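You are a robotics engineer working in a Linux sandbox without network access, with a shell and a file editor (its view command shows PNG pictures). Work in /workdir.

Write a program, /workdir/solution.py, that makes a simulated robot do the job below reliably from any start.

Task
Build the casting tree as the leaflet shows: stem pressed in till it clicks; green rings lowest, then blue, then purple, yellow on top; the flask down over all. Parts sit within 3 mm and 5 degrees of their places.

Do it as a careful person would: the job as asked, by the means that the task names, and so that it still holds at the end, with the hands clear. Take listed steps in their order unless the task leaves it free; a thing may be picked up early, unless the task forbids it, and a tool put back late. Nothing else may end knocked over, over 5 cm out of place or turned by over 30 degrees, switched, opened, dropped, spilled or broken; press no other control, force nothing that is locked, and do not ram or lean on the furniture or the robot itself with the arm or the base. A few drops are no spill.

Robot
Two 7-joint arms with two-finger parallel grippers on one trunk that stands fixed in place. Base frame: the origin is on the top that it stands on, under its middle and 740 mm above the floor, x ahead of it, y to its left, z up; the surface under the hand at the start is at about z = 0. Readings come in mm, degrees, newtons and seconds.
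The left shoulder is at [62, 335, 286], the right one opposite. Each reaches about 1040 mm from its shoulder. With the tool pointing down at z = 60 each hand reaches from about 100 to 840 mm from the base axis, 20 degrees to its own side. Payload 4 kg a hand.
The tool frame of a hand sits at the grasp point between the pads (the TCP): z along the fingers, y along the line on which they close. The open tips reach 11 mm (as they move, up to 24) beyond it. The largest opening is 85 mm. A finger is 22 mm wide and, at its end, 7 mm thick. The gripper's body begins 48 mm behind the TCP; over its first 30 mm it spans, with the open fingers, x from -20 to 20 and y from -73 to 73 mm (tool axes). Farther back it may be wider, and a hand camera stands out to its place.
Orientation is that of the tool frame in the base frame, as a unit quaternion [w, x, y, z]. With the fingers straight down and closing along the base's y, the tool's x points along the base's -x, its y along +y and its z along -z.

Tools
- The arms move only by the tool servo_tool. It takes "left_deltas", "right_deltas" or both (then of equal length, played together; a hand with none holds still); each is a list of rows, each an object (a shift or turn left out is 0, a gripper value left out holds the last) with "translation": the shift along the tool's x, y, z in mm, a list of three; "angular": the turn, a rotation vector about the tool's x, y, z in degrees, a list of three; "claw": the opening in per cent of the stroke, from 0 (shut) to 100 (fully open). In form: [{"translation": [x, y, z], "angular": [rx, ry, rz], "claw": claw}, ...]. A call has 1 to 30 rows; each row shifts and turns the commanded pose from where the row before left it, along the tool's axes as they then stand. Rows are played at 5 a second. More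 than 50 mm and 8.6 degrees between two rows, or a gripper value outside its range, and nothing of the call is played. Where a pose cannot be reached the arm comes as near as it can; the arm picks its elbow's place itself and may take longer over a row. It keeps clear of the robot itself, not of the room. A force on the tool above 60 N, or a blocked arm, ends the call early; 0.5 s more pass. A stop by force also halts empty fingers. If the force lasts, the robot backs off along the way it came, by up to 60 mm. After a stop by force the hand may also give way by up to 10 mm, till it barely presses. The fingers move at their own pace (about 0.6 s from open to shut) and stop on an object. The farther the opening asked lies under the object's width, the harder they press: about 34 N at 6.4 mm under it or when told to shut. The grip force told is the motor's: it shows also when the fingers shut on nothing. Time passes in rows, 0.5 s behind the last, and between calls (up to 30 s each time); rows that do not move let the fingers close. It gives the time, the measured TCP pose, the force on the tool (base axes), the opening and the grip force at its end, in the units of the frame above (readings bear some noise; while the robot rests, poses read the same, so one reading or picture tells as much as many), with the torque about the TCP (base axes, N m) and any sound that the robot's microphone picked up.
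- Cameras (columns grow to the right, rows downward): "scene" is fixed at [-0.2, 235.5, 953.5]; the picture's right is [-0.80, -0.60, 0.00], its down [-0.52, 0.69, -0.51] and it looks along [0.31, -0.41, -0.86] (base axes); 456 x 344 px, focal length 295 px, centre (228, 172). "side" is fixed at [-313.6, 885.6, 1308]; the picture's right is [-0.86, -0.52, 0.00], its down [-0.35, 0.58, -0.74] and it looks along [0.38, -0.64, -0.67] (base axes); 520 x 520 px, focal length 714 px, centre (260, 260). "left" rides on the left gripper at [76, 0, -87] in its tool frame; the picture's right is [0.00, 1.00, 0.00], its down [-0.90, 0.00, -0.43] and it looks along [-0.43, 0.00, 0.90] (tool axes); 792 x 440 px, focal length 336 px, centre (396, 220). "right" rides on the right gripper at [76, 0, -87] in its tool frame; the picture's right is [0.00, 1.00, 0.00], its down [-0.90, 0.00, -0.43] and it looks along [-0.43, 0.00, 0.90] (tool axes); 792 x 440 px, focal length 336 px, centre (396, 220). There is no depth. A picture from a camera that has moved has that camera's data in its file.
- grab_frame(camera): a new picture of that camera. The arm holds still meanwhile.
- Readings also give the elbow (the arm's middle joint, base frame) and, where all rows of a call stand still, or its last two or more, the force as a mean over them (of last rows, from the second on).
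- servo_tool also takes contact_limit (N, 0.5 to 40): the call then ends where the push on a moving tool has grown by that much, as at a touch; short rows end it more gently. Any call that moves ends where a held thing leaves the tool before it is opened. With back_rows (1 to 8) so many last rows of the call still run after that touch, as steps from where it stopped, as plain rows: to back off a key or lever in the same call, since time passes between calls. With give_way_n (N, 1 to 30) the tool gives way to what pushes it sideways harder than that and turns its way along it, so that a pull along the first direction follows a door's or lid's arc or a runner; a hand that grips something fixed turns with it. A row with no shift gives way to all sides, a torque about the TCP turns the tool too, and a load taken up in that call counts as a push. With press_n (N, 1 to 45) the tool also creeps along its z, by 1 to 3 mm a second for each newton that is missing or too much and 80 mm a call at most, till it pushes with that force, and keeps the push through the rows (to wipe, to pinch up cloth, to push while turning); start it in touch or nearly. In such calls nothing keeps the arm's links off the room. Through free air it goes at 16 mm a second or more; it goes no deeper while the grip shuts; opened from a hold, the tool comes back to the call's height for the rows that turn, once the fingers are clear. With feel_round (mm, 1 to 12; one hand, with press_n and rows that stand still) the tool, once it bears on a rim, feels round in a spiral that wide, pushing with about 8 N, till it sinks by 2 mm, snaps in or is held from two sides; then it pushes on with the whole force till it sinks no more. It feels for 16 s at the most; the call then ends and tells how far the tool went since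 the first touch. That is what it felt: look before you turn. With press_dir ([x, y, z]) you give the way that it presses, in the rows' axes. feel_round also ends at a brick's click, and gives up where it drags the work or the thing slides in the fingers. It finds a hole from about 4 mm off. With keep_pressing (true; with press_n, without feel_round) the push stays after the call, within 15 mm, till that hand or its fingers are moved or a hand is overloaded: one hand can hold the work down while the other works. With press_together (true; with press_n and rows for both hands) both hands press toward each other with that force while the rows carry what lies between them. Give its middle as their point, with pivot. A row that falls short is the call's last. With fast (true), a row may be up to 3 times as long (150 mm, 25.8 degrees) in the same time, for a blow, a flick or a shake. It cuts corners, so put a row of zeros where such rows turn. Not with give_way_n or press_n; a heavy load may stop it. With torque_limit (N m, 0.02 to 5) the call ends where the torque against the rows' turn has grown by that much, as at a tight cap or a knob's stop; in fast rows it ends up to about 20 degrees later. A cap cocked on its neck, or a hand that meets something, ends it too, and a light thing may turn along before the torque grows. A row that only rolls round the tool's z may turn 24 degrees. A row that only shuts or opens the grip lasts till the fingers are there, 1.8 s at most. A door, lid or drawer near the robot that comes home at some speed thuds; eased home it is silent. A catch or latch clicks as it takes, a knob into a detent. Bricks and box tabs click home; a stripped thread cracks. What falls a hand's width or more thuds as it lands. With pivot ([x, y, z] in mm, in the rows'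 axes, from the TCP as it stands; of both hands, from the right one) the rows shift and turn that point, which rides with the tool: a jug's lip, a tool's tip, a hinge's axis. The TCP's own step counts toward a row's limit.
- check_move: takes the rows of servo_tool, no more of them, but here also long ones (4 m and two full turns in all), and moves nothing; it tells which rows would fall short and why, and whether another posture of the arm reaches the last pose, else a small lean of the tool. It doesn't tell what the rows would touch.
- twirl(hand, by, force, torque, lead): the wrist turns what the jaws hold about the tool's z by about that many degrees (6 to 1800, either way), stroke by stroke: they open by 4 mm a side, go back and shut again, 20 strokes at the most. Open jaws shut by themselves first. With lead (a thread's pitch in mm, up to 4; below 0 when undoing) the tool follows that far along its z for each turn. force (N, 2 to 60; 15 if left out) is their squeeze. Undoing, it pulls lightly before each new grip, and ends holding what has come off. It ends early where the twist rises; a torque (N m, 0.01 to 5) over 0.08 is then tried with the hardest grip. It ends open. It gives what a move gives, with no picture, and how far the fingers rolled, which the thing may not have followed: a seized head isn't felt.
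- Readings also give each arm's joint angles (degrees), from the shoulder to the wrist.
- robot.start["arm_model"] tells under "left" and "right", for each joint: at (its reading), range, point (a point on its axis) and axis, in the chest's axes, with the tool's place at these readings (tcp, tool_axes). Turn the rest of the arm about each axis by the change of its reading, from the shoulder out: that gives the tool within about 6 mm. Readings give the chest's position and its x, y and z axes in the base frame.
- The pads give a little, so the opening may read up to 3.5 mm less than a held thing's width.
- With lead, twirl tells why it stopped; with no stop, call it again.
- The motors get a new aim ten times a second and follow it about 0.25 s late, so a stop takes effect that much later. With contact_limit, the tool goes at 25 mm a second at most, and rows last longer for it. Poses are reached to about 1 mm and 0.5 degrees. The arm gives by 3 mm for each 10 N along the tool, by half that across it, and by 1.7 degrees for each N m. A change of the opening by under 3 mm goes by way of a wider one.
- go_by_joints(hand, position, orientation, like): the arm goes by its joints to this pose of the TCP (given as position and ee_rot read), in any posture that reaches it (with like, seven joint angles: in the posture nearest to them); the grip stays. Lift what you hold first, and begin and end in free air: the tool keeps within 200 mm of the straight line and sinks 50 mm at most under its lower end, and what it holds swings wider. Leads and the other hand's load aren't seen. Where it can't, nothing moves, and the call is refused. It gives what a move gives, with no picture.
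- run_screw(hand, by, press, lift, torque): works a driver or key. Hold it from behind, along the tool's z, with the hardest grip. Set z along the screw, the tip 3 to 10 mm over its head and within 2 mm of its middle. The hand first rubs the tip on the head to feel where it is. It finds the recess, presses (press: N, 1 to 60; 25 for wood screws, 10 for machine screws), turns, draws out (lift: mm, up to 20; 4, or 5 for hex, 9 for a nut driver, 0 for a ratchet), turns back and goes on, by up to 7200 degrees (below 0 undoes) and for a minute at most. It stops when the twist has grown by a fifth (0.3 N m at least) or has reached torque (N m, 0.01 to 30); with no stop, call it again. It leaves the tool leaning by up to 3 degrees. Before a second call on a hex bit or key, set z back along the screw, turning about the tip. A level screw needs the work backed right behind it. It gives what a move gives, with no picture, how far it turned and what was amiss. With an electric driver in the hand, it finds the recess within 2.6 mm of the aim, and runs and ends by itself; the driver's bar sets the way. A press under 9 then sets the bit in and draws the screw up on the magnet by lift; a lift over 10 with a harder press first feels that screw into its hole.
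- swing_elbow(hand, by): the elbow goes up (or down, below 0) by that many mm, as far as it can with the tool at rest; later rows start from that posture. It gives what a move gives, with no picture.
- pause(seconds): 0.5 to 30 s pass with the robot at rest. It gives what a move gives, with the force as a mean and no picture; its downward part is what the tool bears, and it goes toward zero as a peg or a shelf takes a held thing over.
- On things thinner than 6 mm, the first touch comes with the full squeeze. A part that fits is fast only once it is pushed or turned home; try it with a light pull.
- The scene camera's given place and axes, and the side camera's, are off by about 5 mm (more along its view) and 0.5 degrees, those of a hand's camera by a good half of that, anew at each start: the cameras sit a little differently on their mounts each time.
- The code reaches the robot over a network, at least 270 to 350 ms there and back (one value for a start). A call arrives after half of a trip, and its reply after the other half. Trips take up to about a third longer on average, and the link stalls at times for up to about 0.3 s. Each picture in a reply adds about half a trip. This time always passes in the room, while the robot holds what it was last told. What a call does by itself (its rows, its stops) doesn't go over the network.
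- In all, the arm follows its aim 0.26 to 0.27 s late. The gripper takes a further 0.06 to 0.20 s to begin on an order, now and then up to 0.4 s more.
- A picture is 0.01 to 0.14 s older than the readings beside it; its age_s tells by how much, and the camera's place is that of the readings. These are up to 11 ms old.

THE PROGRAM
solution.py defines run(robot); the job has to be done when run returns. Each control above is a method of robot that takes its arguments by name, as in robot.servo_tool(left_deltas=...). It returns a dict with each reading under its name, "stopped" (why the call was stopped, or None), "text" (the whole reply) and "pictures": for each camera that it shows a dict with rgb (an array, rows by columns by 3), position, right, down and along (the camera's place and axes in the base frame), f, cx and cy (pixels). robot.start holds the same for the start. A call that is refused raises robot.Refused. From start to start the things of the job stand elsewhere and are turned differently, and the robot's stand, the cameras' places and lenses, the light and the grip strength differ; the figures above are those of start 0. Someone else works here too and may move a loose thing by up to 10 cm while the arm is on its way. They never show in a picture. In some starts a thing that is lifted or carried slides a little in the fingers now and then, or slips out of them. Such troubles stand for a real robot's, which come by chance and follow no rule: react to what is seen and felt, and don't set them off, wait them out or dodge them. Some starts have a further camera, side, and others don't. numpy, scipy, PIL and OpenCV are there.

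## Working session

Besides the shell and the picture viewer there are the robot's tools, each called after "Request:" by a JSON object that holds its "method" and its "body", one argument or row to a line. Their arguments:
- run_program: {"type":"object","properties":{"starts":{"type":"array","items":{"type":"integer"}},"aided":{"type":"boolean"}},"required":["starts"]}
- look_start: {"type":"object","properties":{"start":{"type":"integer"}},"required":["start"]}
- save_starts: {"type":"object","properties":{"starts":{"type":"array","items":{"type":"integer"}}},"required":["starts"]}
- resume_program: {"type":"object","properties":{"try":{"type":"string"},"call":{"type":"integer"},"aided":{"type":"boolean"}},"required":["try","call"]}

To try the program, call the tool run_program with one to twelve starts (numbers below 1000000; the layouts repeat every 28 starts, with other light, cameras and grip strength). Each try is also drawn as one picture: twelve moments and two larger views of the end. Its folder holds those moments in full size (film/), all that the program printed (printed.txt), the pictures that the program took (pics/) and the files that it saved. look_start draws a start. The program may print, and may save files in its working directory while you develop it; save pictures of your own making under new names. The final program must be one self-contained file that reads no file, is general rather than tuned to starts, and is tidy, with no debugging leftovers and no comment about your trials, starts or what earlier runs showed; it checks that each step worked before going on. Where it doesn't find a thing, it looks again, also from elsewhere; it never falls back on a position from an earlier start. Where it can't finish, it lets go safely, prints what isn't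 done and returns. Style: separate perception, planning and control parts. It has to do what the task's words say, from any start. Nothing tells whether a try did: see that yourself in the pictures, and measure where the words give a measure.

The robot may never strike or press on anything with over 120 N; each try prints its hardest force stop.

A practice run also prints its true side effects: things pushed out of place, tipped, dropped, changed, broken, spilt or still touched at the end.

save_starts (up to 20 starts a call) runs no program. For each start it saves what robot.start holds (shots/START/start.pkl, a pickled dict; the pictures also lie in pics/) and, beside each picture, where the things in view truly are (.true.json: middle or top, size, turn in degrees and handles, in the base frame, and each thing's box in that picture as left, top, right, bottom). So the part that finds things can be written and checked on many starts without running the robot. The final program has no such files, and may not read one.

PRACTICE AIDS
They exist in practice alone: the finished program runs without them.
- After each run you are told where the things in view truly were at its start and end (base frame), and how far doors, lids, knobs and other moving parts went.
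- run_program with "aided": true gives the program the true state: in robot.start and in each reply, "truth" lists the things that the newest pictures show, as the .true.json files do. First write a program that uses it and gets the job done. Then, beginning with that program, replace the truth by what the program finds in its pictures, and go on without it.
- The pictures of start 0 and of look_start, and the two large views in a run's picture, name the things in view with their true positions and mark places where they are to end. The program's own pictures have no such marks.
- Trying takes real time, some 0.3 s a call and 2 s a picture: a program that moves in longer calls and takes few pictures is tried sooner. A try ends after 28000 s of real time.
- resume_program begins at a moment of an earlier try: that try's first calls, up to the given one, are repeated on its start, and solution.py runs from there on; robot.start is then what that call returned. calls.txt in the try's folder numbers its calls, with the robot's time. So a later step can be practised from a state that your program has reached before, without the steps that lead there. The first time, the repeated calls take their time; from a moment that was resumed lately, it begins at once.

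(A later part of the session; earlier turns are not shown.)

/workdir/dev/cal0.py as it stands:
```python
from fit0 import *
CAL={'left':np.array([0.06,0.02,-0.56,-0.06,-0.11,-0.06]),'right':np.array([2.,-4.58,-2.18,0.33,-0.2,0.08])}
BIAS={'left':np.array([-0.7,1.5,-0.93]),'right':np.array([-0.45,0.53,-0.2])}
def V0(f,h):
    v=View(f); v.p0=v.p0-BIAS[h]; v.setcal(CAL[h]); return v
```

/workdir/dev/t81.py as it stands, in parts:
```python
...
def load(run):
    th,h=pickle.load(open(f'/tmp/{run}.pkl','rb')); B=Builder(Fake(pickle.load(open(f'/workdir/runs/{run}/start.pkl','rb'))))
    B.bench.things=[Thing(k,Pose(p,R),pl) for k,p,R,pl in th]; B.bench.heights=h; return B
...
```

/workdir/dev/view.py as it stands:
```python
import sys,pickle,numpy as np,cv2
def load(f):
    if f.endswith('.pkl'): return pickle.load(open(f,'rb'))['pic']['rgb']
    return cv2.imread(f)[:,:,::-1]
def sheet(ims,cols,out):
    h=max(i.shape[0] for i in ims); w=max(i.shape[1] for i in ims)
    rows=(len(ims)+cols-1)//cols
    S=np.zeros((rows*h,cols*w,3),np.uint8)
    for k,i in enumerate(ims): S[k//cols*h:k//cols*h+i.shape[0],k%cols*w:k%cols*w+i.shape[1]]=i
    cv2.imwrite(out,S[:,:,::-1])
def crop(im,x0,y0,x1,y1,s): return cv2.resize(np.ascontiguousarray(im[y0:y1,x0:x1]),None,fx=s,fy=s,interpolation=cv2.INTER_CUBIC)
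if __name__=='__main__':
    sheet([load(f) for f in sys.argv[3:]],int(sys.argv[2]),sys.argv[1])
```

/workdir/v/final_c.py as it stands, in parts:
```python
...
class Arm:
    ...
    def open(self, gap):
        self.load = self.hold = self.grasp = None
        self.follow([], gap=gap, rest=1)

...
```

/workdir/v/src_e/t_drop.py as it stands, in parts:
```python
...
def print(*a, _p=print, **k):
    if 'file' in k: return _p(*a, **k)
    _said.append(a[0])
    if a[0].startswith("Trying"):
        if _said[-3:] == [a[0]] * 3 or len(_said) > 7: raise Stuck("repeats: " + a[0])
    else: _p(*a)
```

View /workdir/v/a.png

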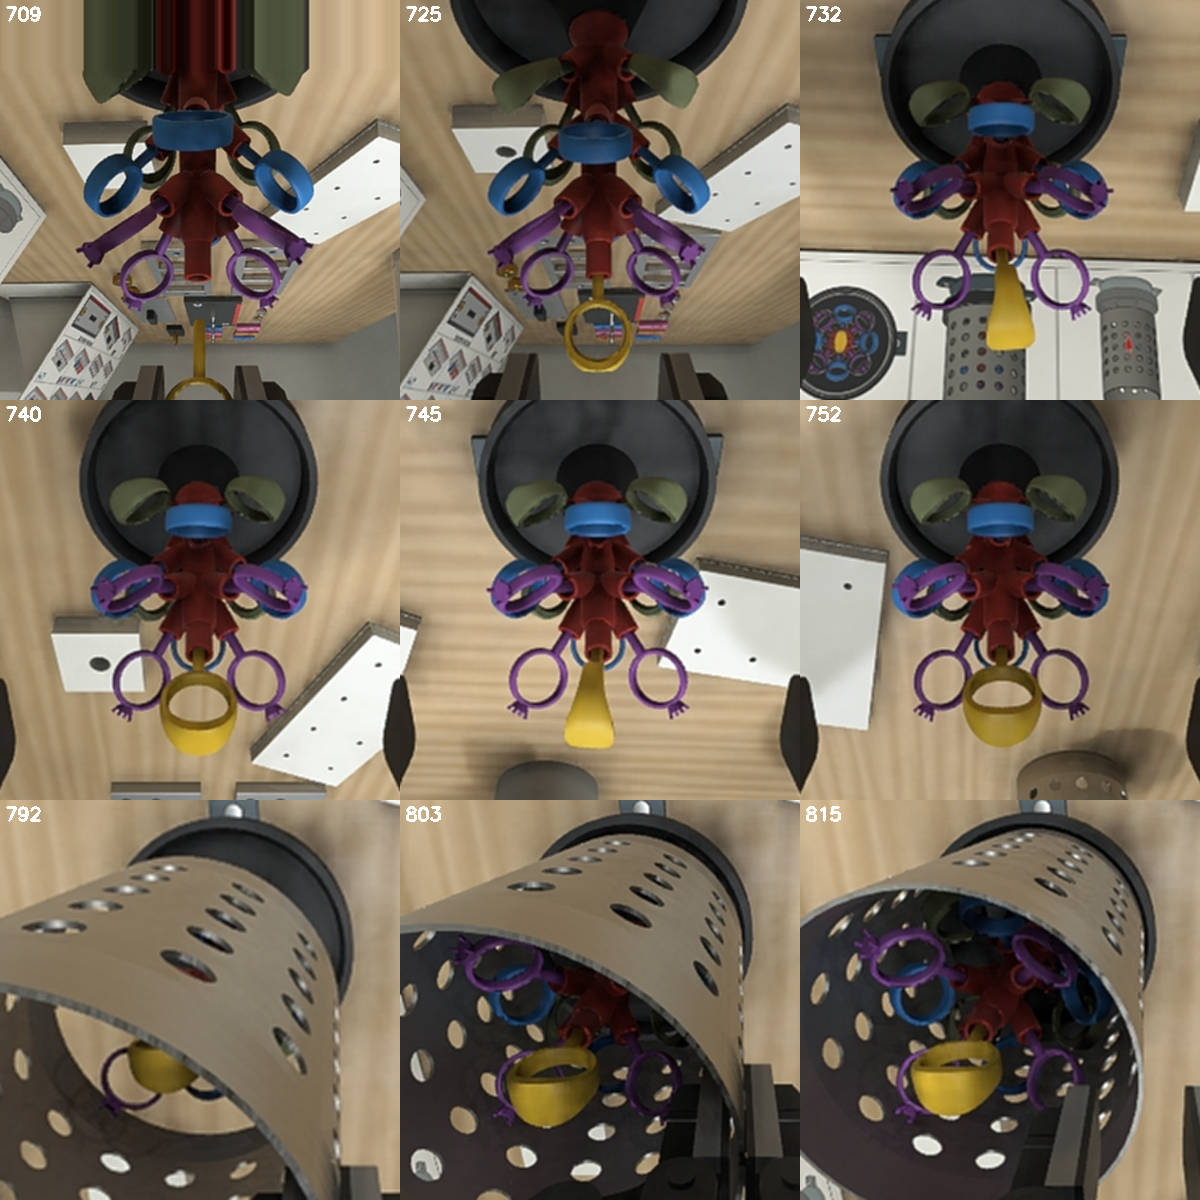

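```bash
cd /workdir; ls start0 start0/pics; cat runs/028_start453/printed.txt | head; ls runs | tail -40 | tr '\n' ' '; ls shots | head -3; ls shots/0 shots/0/pics; python3 - <<'E'
import json,glob
for f in glob.glob('/workdir/shots/0/pics/*right*.true.json')[:1]+glob.glob('/workdir/shots/0/pics/*scene*.true.json')[:1]:
    d=json.load(open(f)); print(f); print(json.dumps(d)[:1500])
E
```

```text
start0:
pics

start0/pics:
000_left.json
000_left.png
000_right.json
000_right.png
000_scene.json
000_scene.png
000_side.json
000_side.png
The casting tree is built.
023_start302 023_start304 023_start305 023_start306 023_start307 024_start140 024_start143 024_start146 024_start149 024_start152 024_start162 025_start140 025_start146 025_start149 025_start162 026_start146 027_start422 027_start427 027_start428 027_start429 027_start430 027_start432 027_start433 027_start434 027_start435 027_start436 027_start437 027_start438 028_start448 028_start449 028_start450 028_start451 028_start452 028_start453 028_start454 028_start463 028_start467 028_start468 028_start469 028_start471 0
1
10
shots/0:
pics
start.pkl

shots/0/pics:
000_left.json
000_left.png
000_left.true.json
000_right.json
000_right.png
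000_right.true.json
000_scene.json
000_scene.png
000_scene.true.json
000_side.json
000_side.png
000_side.true.json
/workdir/shots/0/pics/000_right.true.json
{"time_s": 0.0, "things": [{"name": "signet ring pattern", "centre": [184.0, 71.0, 26.0], "size": [23.0, 11.0, 44.0], "yaw": -97.0, "tilt": 0, "foot_top_z": [4.0, 48.0]}, {"name": "signet ring pattern", "centre": [174.0, 30.0, 26.0], "size": [23.0, 11.0, 44.0], "yaw": -109.0, "tilt": 0, "foot_top_z": [4.0, 48.0]}, {"name": "signet ring pattern", "centre": [164.0, -11.0, 26.0], "size": [23.0, 11.0, 44.0], "yaw": -101.0, "tilt": 0, "foot_top_z": [4.0, 48.0]}, {"name": "signet ring pattern", "centre": [154.0, -52.0, 26.0], "size": [23.0, 11.0, 44.0], "yaw": -113.0, "tilt": 0, "foot_top_z": [4.0, 48.0]}, {"name": "plain band pattern", "centre": [229.0, 60.0, 25.0], "size": [23.0, 7.0, 42.0], "yaw": -97.0, "tilt": 0, "foot_top_z": [4.0, 46.0]}, {"name": "plain band pattern", "centre": [219.0, 19.0, 25.0], "size": [23.0, 7.0, 42.0], "yaw": -109.0, "tilt": 0, "foot_top_z": [4.0, 46.0]}, {"name": "plain band pattern", "centre": [209.0, -22.0, 25.0], "size": [23.0, 7.0, 42.0], "yaw": -101.0, "tilt": 0, "foot_top_z": [4.0, 46.0]}, {"name": "plain band pattern", "centre": [199.0, -63.0, 25.0], "size": [23.0, 7.0, 42.0], "yaw": -113.0, "tilt": 0, "foot_top_z": [4.0, 46.0]}, {"name": "claw ring pattern", "centre": [285.0, -270.0, 26.0], "size": [23.0, 7.0, 44.0], "yaw": -80.0, "tilt": 0, "foot_top_z": [4.0, 48.0]}, {"name": "claw ring pattern", "centre": [287.0, -312.0, 26.0], "size": [23.0, 7.0, 44.0], "yaw": -92.0, "tilt": 0, "foot_top_z": [4.0, 48.0]}, {"name": "crest ring pattern", "c
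/workdir/shots/0/pics/000_scene.true.json
{"time_s": 0.0, "things": [{"name": "signet ring pattern", "centre": [184.0, 71.0, 26.0], "size": [23.0, 11.0, 44.0], "yaw": -97.0, "tilt": 0, "foot_top_z": [4.0, 48.0]}, {"name": "signet ring pattern", "centre": [174.0, 30.0, 26.0], "size": [23.0, 11.0, 44.0], "yaw": -109.0, "tilt": 0, "foot_top_z": [4.0, 48.0]}, {"name": "signet ring pattern", "centre": [164.0, -11.0, 26.0], "size": [23.0, 11.0, 44.0], "yaw": -101.0, "tilt": 0, "foot_top_z": [4.0, 48.0]}, {"name": "signet ring pattern", "centre": [154.0, -52.0, 26.0], "size": [23.0, 11.0, 44.0], "yaw": -113.0, "tilt": 0, "foot_top_z": [4.0, 48.0]}, {"name": "plain band pattern", "centre": [229.0, 60.0, 25.0], "size": [23.0, 7.0, 42.0], "yaw": -97.0, "tilt": 0, "foot_top_z": [4.0, 46.0]}, {"name": "plain band pattern", "centre": [219.0, 19.0, 25.0], "size": [23.0, 7.0, 42.0], "yaw": -109.0, "tilt": 0, "foot_top_z": [4.0, 46.0]}, {"name": "plain band pattern", "centre": [209.0, -22.0, 25.0], "size": [23.0, 7.0, 42.0], "yaw": -101.0, "tilt": 0, "foot_top_z": [4.0, 46.0]}, {"name": "plain band pattern", "centre": [199.0, -63.0, 25.0], "size": [23.0, 7.0, 42.0], "yaw": -113.0, "tilt": 0, "foot_top_z": [4.0, 46.0]}, {"name": "claw ring pattern", "centre": [285.0, -270.0, 26.0], "size": [23.0, 7.0, 44.0], "yaw": -80.0, "tilt": 0, "foot_top_z": [4.0, 48.0]}, {"name": "claw ring pattern", "centre": [287.0, -312.0, 26.0], "size": [23.0, 7.0, 44.0], "yaw": -92.0, "tilt": 0, "foot_top_z": [4.0, 48.0]}, {"name": "crest ring pattern", "c
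```

View /workdir/start0/pics/000_left.png

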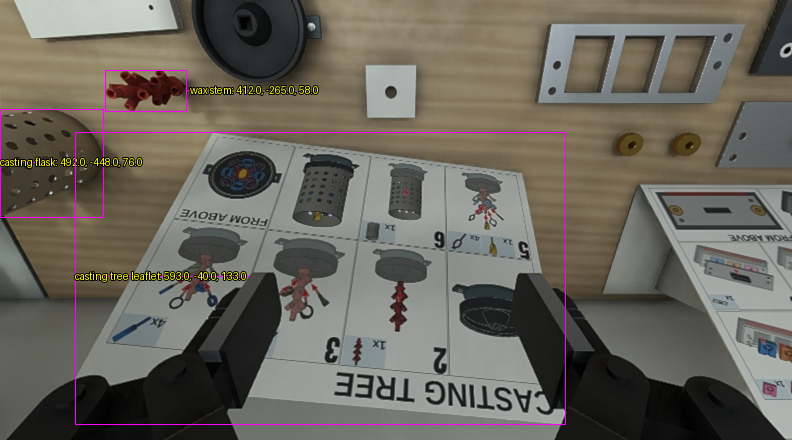

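```bash
cd /workdir; ls -la dev | head -130 | awk '{print $9}' | tr '\n' ' '; echo; grep -l -i "leaflet" dev/*.py; grep -l "tilt" runs/*/printed.txt | head -20; ls runs | head -70 | tr '\n' ' '; cat src/log.py
```

```text
 . .. L.py P.py S.py am0.py b302.pkl ba.py bench10.pkl bench11.pkl bench12.pkl bench18.pkl bench2.pkl bench23.pkl bench25.pkl bench27.pkl bench3.pkl bench6.pkl bench7.pkl bench8.pkl cal0.py cal10.pkl cal11.pkl cal12.pkl cal18.pkl cal2.pkl cal23.pkl cal25.pkl cal27.pkl cal3.pkl cal6.pkl cal7.pkl cal8.pkl chk.py d1.txt dry.py e1.py e2.py e3.py e4.py e5.py e6.py e7.py e8.py e9.py fbase.py fit0.py flaskviews.json fpad.py fring.py fstem.py fstem2.py geo.py hand.py lay.py lib0.py lib1.py lib2.py lib3.py mkresume.py src_014 sub.py sv.py t1.py t10.py t11.py t12.py t2.py t20.py t21.py t22.py t23.py t24.py t25.py t26.py t27.py t28.py t29.py t3.py t30.py t31.py t32.py t33.py t34.py t35.py t36.py t4.py t40.py t41.py t42.py t43.py t44.py t45.py t46.py t47.py t48.py t49.py t5.py t6.py t60.py t61.py t62.py t63.py t64.py t65.py t66.py t67.py t68.py t69.py t7.py t70.py t71.py t72.py t73.py t8.py t80.py t81.py t82.py t83.py t84.py t85.py t86.py t87.py t88.py t89.py t9.py top.py tw.py view.py 
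dev/lay.py
dev/t83.py
dev/t84.py
runs/017_start7/printed.txt
002_start1 004_start0 005_start0 006_start0 007_start0 008_start0 009_start0 010_start0 011_start0 012_start0 013_start10 013_start11 013_start12 013_start18 013_start2 013_start23 013_start25 013_start27 013_start3 013_start6 013_start7 013_start8 014_start0 015_start0 015_start2 015_start3 015_start7 016_start0 016_start2 016_start3 016_start7 017_start7 018_start0 018_start1 018_start13 018_start14 018_start18 018_start23 018_start3 018_start4 018_start5 018_start6 018_start7 018_start9 019_start9 020_start1 020_start14 020_start6 021_start114 021_start120 021_start122 021_start123 021_start124 021_start127 021_start128 021_start129 021_start131 021_start132 021_start133 021_start9 022_start134 022_start136 022_start137 022_start138 023_start280 023_start281 023_start283 023_start284 023_start285 023_start286 

# ---- development logging (not part of the final program)
import pickle, time, traceback
np.set_printoptions(suppress=True, precision=2, linewidth=200)
_F = open("log.txt", "w"); _B = []; _N = [0]; _T0 = time.time()
def _log(*a):
    t = max(x.reading["time"] for x in _B[0].arms) if _B else 0
    print(f"[{t:6.1f} {time.time() - _T0:5.0f}]", *a, file=_F, flush=True)
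def _ps(p): return f"{p.p.round(1)} ax{p.axis.round(3)} yaw{heading(p.R[:, 0]):.1f}"
def _wrap(owner, name, after=None, before=None):
    d = globals() if owner is None else None
    raw = d[name] if d else owner.__dict__[name]; static = isinstance(raw, staticmethod); f = raw.__func__ if static else raw
    def g(*a, **k):
        if before: before(*a, **k)
        r = f(*a, **k)
        if after: after(r, *a, **k)
        return r
    if d: d[name] = g
    else: setattr(owner, name, staticmethod(g) if static else g)
_wrap(Builder, "__init__", lambda r, b, robot: _B.append(b))
_ids = {}
def _saved(v, cam, *a):
    _N[0] += 1; v.n = _N[0]
    pickle.dump(dict(rgb=v.rgb, f=v.focal, p=v.tool.p, R=v.tool.R, gap=v.gap, name=[x.name for x in _B[0].arms if x.camera is cam][0],
                     mount=(cam.mount.p, cam.mount.R), wood=cam.wood, truth=_ids.get('truth'),
                     things=[(t.kind, t.pose.p, t.pose.R, t.place) for t in _B[0].bench.things],
                     hold=[(x.load.kind, x.hold.p, x.hold.R) for x in _B[0].arms if x.load]), open(f"v{v.n:03d}.pkl", "wb"))
_wrap(Camera, "view", _saved)
_NAMES = {'signet ring pattern': 'green', 'plain band pattern': 'blue', 'claw ring pattern': 'purple', 'crest ring pattern': 'yellow', 'wax stem': 'stem', 'casting flask': 'flask'}
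def _true(kind, pose):
    up = {'stem': 51.5, 'flask': 76, 'blue': 9.9}.get(kind, 8.7); c = pose(-UP * up)
    T = [t for t in _ids.get('truth') or [] if _NAMES.get(t['name']) == kind]
    if not T: return ''
    t = min(T, key=lambda t: np.linalg.norm(t['centre'] - c))
    return f"TRUE d{(c - t['centre']).round(1)} yaw{t['yaw']:.0f} tilt{t['tilt']} (mine {angle_between(pose.axis, UP):.1f})"
def _stock(r, b, views):
    _log("STOCK missing", b.missing(), [(t.kind, t.pose.p.round().tolist()) for t in b.things if t.place == 'loose' or t.kind == 'base'])
    pickle.dump(([(t.kind, t.pose.p, t.pose.R, t.place) for t in b.things], b.heights), open(f"bench{_N[0]:03d}.pkl", "wb"))
_wrap(Bench, "take_stock", _stock)
_wrap(None, "calibrate", lambda r, v: _log("CAL", CAMERA_MOUNT.offset_to(v[0].camera.mount), v[0].camera.wood))
_wrap(Builder, "choose", lambda r, b, k: _log("CHOOSE", r[0].kind, r[0].pose.p.round(), r[1].arm.name, f"cost {r[1].cost:.1f}", "hold", _ps(r[1].grip.hold), "to", r[1].target.p.round(), r[2]))
_wrap(None, "locate", lambda r, t, v: _log(" locate", v[0].n, t.kind, r and (f"q{r.quality:.2f}", (r.pose.p - t.pose.p).round(1).tolist(), round(r.pose.apart(t.pose)[1], 1), _true(t.kind, r.pose))))
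_wrap(None, "locate_held", lambda r, k, h, v: _log(" held", v.n, f"q{r.quality:.2f} gap{v.gap}", "d", (r.pose.p - h.p).round(1), turn_vector(r.pose.R @ h.R.T).round(1), _true(k, v.tool @ r.pose)))
_wrap(None, "judge_ring", lambda r, k, h, v: _log(" judge", v[0].n, k, f"q{r[0].quality:.2f}", r[1], seated(h).offset_to(r[0].pose).round(1), _true(k, r[0].pose)))
_wrap(Builder, "line_up", lambda r, b, arm, t, *a: _log(" lineup", (r.p - t.p).round(2)))
_wrap(Builder, "push_in", lambda r, arm, t, *a: _log(" push left", round(r, 1), "off", t.offset_to(arm.pose @ arm.hold).round(1), "F", (arm.force @ t.R).round(1), ))
_wrap(Builder, "measure_tree", lambda r, b, arm, s: _log(" tree", _ps(s.pose), _true('stem', s.pose)))
_wrap(Builder, "travel", lambda r, b, arm, g, gap, high, *o: high or _log("  at", arm.name, g.p.round(), "q", arm.joints.round().astype(int), "elbow", arm.sense("elbow").round().astype(int)))
_wrap(Arm, "creep", lambda r, arm, g, lead: _log("  creep", g.offset_to(arm.pose).round(1)))
_wrap(None, "has_gone", lambda r, f, v, b: r and _log(" GONE", v.n))
_wrap(Arm, "shut", lambda r, arm: _log(" shut", arm.gap, arm.force.round(1)))
_wrap(Arm, "_take", lambda r, arm, reply: (reply["stopped"] or reply.get("heard")) and _log("   reply", "touch" if "as was asked" in str(reply["stopped"]) else str(reply["stopped"])[:200], reply.get("heard"), arm.pose.p, arm.force))
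_wrap(Trouble, "__init__", before=lambda e, m: _log("TROUBLE", m)) if "__init__" in Trouble.__dict__ else setattr(Trouble, "__init__", lambda e, m: (Exception.__init__(e, m), _log("TROUBLE", m))[0])
def _cap(b):
    if max(x.reading["time"] for x in b.arms) > _LIMIT: raise Stuck("dev time cap")
_LIMIT = 3000
_wrap(Builder, "step", before=_cap)
_wrap(Arm, "lift_elbow", before=lambda a: setattr(a, "_e", (a.sense("elbow"), a.reading["time"], a.pose)), after=lambda r, a: a.reading["time"] > a._e[1] and _log("  elbow", a._e[0].round(), a.sense("elbow").round(), f"{a.reading['time'] - a._e[1]:.1f}s", np.round(a._e[2].apart(a.pose), 1)))
_wrap(Arm, "reaches", lambda r, a, rows, g, *o: r or _log("  UNREACHED", a.name, a.aim.p.round(), g.p.round(), _ids["chk"][:230]))
_wrap(Arm, "go_by_joints", lambda r, a, g: _log("  BY JOINTS"))
_wrap(Builder, "check_flask", lambda r, b, a, f: _log(" flask ok", _true("flask", f.pose)))
_run = run
class _Spy:
    def __init__(s, r): s.r = r
    def __getattr__(s, k): return getattr(s.r, k)
    def check_move(s, **k):
        r = s.r.check_move(**k); _ids["chk"] = r["text"]; return r
    def grab_frame(s, **k):
        r = s.r.grab_frame(**k); _ids['truth'] = r.get('truth'); return r
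def run(robot):
    pickle.dump({k: v for k, v in robot.start.items() if k != 'pictures'}, open("start.pkl", "wb"))
    try: _run(_Spy(robot))
    except Exception: _log(traceback.format_exc()); print(traceback.format_exc()[-600:])
    _log("END")
```

```bash
cd /workdir; grep -h " judge" runs/02[1-6]*/log.txt | grep TRUE | grep -v yellow | awk '{for(i=1;i<=NF;i++) if($i ~ /^tilt/) t=$i; for(i=1;i<=NF;i++) if($i ~ /^(green|blue|purple)$/) k=$i; print k,t}' | sort | uniq -c; cat dev/fstem2.py; cat dev/fstem.py | head -50; grep -h " judge" runs/025_start140/log.txt | head -30
```

```text
      1 blue tilt44
    233 blue tilt45
      6 blue tilt46
     10 green tilt45
    179 green tilt46
     48 green tilt47
     30 purple tilt45
    170 purple tilt46
from cal0 import *
from view import sheet
D='../runs/010_start0/'
V=[V0(D+n+'.pkl','right') for n in 't0 t1 t2 t3'.split()]
names='x y z yaw top rtop ztap rtap ztap2 rcore zsk2 zsk1 rsk rs ang0 ang1 ang2 z0 z1 z2 m0 m1 m2 tx ty rs2'.split()
x0=[348.8,-150,38,45,116,4.54,103,5,98,6.46,24,15,11.6,4.54,42,42,42,39.6,66.6,93.6,15.9,15.9,15.9,0,0,4.6]
def stem(x):
    g=dict(zip(names,x)); P=[frus(g['ztap'],g['rtop'],g['top'],g['rtop']),frus(g['ztap2'],g['rcore'],g['ztap'],g['rtap']),frus(g['zsk2'],g['rcore'],g['ztap2'],g['rcore']),frus(g['zsk1'],g['rsk'],g['zsk2'],g['rcore'])]
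    for t in range(3):
        for k in range(4):
            az=np.radians(90*k+45*(t%2)); e=np.array([np.cos(az),np.sin(az),0]); an=np.radians(g[f'ang{t}']); a=e*np.sin(an)+[0,0,np.cos(an)]; m=e*g[f'm{t}']+[0,0,g[f'z{t}']]
            P.append(np.r_[circ(m,a,g['rs']),circ(m-a*17,a,g['rs2'])])
    R=rv([g['tx'],g['ty'],0])@rv([0,0,g['yaw']]); return [p@R.T+x[:3] for p in P]
def soft(v):
    r,g,b=cv2.split(v.im); return np.clip(((r-g)/(r+g+14)-0.16)/0.2,0,1)
n=len(x0); x0=x0+[0]*(3*len(V)); base=[v.p.copy() for v in V]
def hook(x,k,v): v.p=base[k]+x[n+3*k:n+3*k+3]
x,r,obs=fit(stem,x0,V,soft,free=[0,1,3],reaches=(4,3),hook=hook)
x,r,obs=fit(stem,x,V,soft,free=[i for i in range(len(x)) if i!=2],reaches=(3,2,1.5,1.5),hook=hook,prior=lambda z:z[n:]*2)
print(dict(zip(names,np.round(x[:n],2).tolist())),np.median(abs(r.fun)),len(r.fun)); print(x[n:].reshape(-1,3))
sheet([draw(V[i],stem(x),5)[::-1,::-1] for i in range(4)],4,'../v/a.png')
from fit0 import *
from view import sheet
D='../runs/007_start0/'
CL=np.array([-0.1,-0.2,-0.5,-0.08,-0.09,0]); CRr=np.array([2.0,-4.3,-2.0,.35,-.18,.25])
V=[View(D+n+'.pkl',CL) for n in 'sl0 sl1 sl2 sl3 sl4 sl6'.split()]+[View(D+n+'.pkl',CRr) for n in 'sr2 sr3 sr4'.split()]
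for v in V[:6]: print(np.round(v.p))
names='x y z yaw top rtop ztap rtap ztap2 rcore zsk2 zsk1 rsk foot rs ang0 ang1 ang2 z0 z1 z2 m0 m1 m2 fyaw'.split()
x0=[412,-265,0,-146+45,116,4.25,103,5,98,6,23,14,11,4.5,4.25,42,42,42,40,66,92,16,16,16,45]
def stem(x):
    g=dict(zip(names,x)); P=[frus(g['ztap'],g['rtop'],g['top'],g['rtop']),frus(g['ztap2'],g['rcore'],g['ztap'],g['rtap']),frus(g['zsk2'],g['rcore'],g['ztap2'],g['rcore']),frus(g['zsk1'],g['rsk'],g['zsk2'],g['rcore']),box(-g['foot'],g['foot'],-g['foot'],g['foot'],0,g['zsk1'])@rv([0,0,g['fyaw']]).T]
    for t in range(3):
        for k in range(4):
            az=np.radians(90*k+45*(t%2)); e=np.array([np.cos(az),np.sin(az),0]); an=np.radians(g[f'ang{t}']); a=e*np.sin(an)+[0,0,np.cos(an)]; m=e*g[f'm{t}']+[0,0,g[f'z{t}']]
            P.append(np.r_[circ(m,a,g['rs']),circ(m-a*20,a,g['rs'])])
    R=rv([0,0,g['yaw']]); return [p@R.T+x[:3] for p in P]
def soft(v):
    r,g,b=cv2.split(v.im); return np.clip(((r-g)/(r+g+4)-0.16)/0.2,0,1)
n=len(x0); x0=x0+[0]*(3*len(V)); base=[v.p.copy() for v in V]
def hook(x,k,v): v.p=base[k]+x[n+3*k:n+3*k+3]
x,r,obs=fit(stem,x0,V,soft,free=range(n),reaches=(12,8,6,4,3),hook=hook)
x,r,obs=fit(stem,x,V,soft,reaches=(4,3,2,1.5,1.5),hook=hook,prior=lambda z:z[n:]*0.8)
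print(dict(zip(names,np.round(x[:n],2).tolist())),np.median(abs(r.fun)),len(r.fun)); print(x[n:].reshape(-1,3))
sheet([draw(V[i],stem(x),3)[::-1,::-1] for i in(0,1,3,5,6)],5,'../v/a.png')
[ 466.6   702]  judge 37 green q0.73 True [-0.1  0.5 -0.4 -1.3  1.  -0.5] TRUE d[-0.  -0.4 -0.7] yaw45 tilt46 (mine 44.7)
[ 558.5   831]  judge 42 green q0.51 True [-0.4  0.8 -0.2 -0.  -0.3  0.2] TRUE d[ 0.2 -0.5 -0.1] yaw-136 tilt46 (mine 45.9)
[ 779.4  1141]  judge 60 green q0.72 True [ 0.2  0.7 -0.1  0.1  1.2 -0.2] TRUE d[ 0.2  0.3 -0.1] yaw135 tilt46 (mine 46.1)
[ 852.4  1249]  judge 64 green q0.54 True [-0.2  0.1 -0.6 -0.   0.3  0.3] TRUE d[-0.5  0.1 -0.9] yaw-46 tilt46 (mine 46.0)
[ 924.3  1356]  judge 68 blue q0.81 True [-0.4  1.1 -0.5 -1.5 -1.2 -0.1] TRUE d[-0.3  0.  -1.2] yaw-1 tilt45 (mine 44.6)
[1162.2  1690]  judge 86 blue q0.84 True [ 0.   1.1 -0.5 -1.5  0.3  0.1] TRUE d[ 0.1  0.2 -1.2] yaw180 tilt45 (mine 44.4)
[1476.8  2147]  judge 107 blue q0.86 True [ 0.1  1.3 -0.6 -1.6  0.1  0.2] TRUE d[-1.1  0.1 -0.2] yaw-90 tilt45 (mine 44.5)
[1949.2  2819]  judge 134 blue q0.71 True [-0.4  0.3 -0.6 -0.1 -0.3 -0.8] TRUE d[-0.3  0.5 -0.7] yaw-91 tilt45 (mine 45.9)
[2181.3  3145]  judge 152 purple q0.77 True [-0.3  0.5 -0.4 -0.4 -0.6 -0.4] TRUE d[ 0.1 -0.6 -0.6] yaw-136 tilt46 (mine 45.6)
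[2251.6  3253]  judge 156 purple q0.73 True [-0.   1.  -0.5 -1.  -0.2  0.3] TRUE d[-0.1  0.1 -0.4] yaw44 tilt46 (mine 45.1)
[2339.4  3377]  judge 160 purple q0.72 True [ 0.4  0.6 -0.7 -0.2  0.6  0. ] TRUE d[-0.1  0.2 -0.7] yaw-45 tilt46 (mine 45.7)
[2423.5  3500]  judge 164 purple q0.39 True [ 0.2  0.8  0.2 -1.3 -0.1  0.8] TRUE d[-0.3 -0.5 -0.1] yaw135 tilt46 (mine 44.7)
[3296.6  4733]  judge 238 yellow q0.79 True [-0.2 -0.8  0.1  2.4 -0.9 -2.4] TRUE d[0.  0.6 0.4] yaw-2 tilt2 (mine 2.6)
[3338.9  4787]  judge 239 green q0.37 True [-1.3  0.1 -0.4  1.5 -0.7  0.3] TRUE d[-0.3  0.3 -0.6] yaw-137 tilt46 (mine 47.4)
[3338.9  4788]  judge 239 green q0.41 True [-0.4  0.1 -0.3  0.3  1.2  1.1] TRUE d[-0.1 -0.7 -0.7] yaw44 tilt47 (mine 46.4)
[3338.9  4788]  judge 239 green q0.40 True [ 1.   0.3 -0.4  0.9  1.5 -1.2] TRUE d[-0.3 -0.2 -0.5] yaw136 tilt46 (mine 46.9)
[3338.9  4788]  judge 239 green q0.35 True [ 0.  -0.1 -0.2  1.3 -0.2 -0.6] TRUE d[-0.5 -0.3 -0.6] yaw-45 tilt47 (mine 47.3)
[3338.9  4788]  judge 239 blue q0.37 True [-0.5  1.5  0.  -0.2  0.9  1.2] TRUE d[-0.7  0.1 -0.4] yaw0 tilt45 (mine 45.9)
[3338.9  4788]  judge 239 blue q0.29 True [ 0.   1.4  0.  -0.1 -0.1 -0.2] TRUE d[ 0.1  0.2 -0.5] yaw-180 tilt45 (mine 45.8)
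[3338.9  4789]  judge 239 blue q0.38 True [-0.1  1.2 -0.4  0.3  0.7  1.1] TRUE d[-1.1 -0.3  0.2] yaw-89 tilt45 (mine 46.4)
[3338.9  4789]  judge 239 blue q0.29 True [-0.5  0.9 -0.3 -0.5  0.2  0.1] TRUE d[-0.2  0.7 -0.1] yaw-91 tilt45 (mine 45.4)
[3338.9  4789]  judge 239 purple q0.69 True [ 0.3  0.6 -0.3 -0.1  0.6 -0.3] TRUE d[-0.  -0.1 -0.4] yaw135 tilt46 (mine 45.9)
[3338.9  4789]  judge 239 purple q0.64 True [-0.5  1.  -0.4 -0.5 -1.2 -0.4] TRUE d[-0.3 -0.2 -0.3] yaw44 tilt46 (mine 45.6)
[3338.9  4789]  judge 239 purple q0.63 True [ 0.5  0.8 -0.4  0.3  1.1 -0. ] TRUE d[-0.1  0.2 -0.4] yaw-45 tilt46 (mine 46.3)
[3338.9  4789]  judge 239 purple q0.68 True [-0.5  0.6 -0.4  0.4 -1.3  0.2] TRUE d[ 0.2 -0.6 -0.4] yaw-136 tilt46 (mine 46.3)
[3338.9  4789]  judge 239 yellow q0.72 True [-0.3 -1.2 -0.3  2.6 -0.7 -2.6] TRUE d[-0.1  0.2 -0. ] yaw-2 tilt2 (mine 2.7)
```

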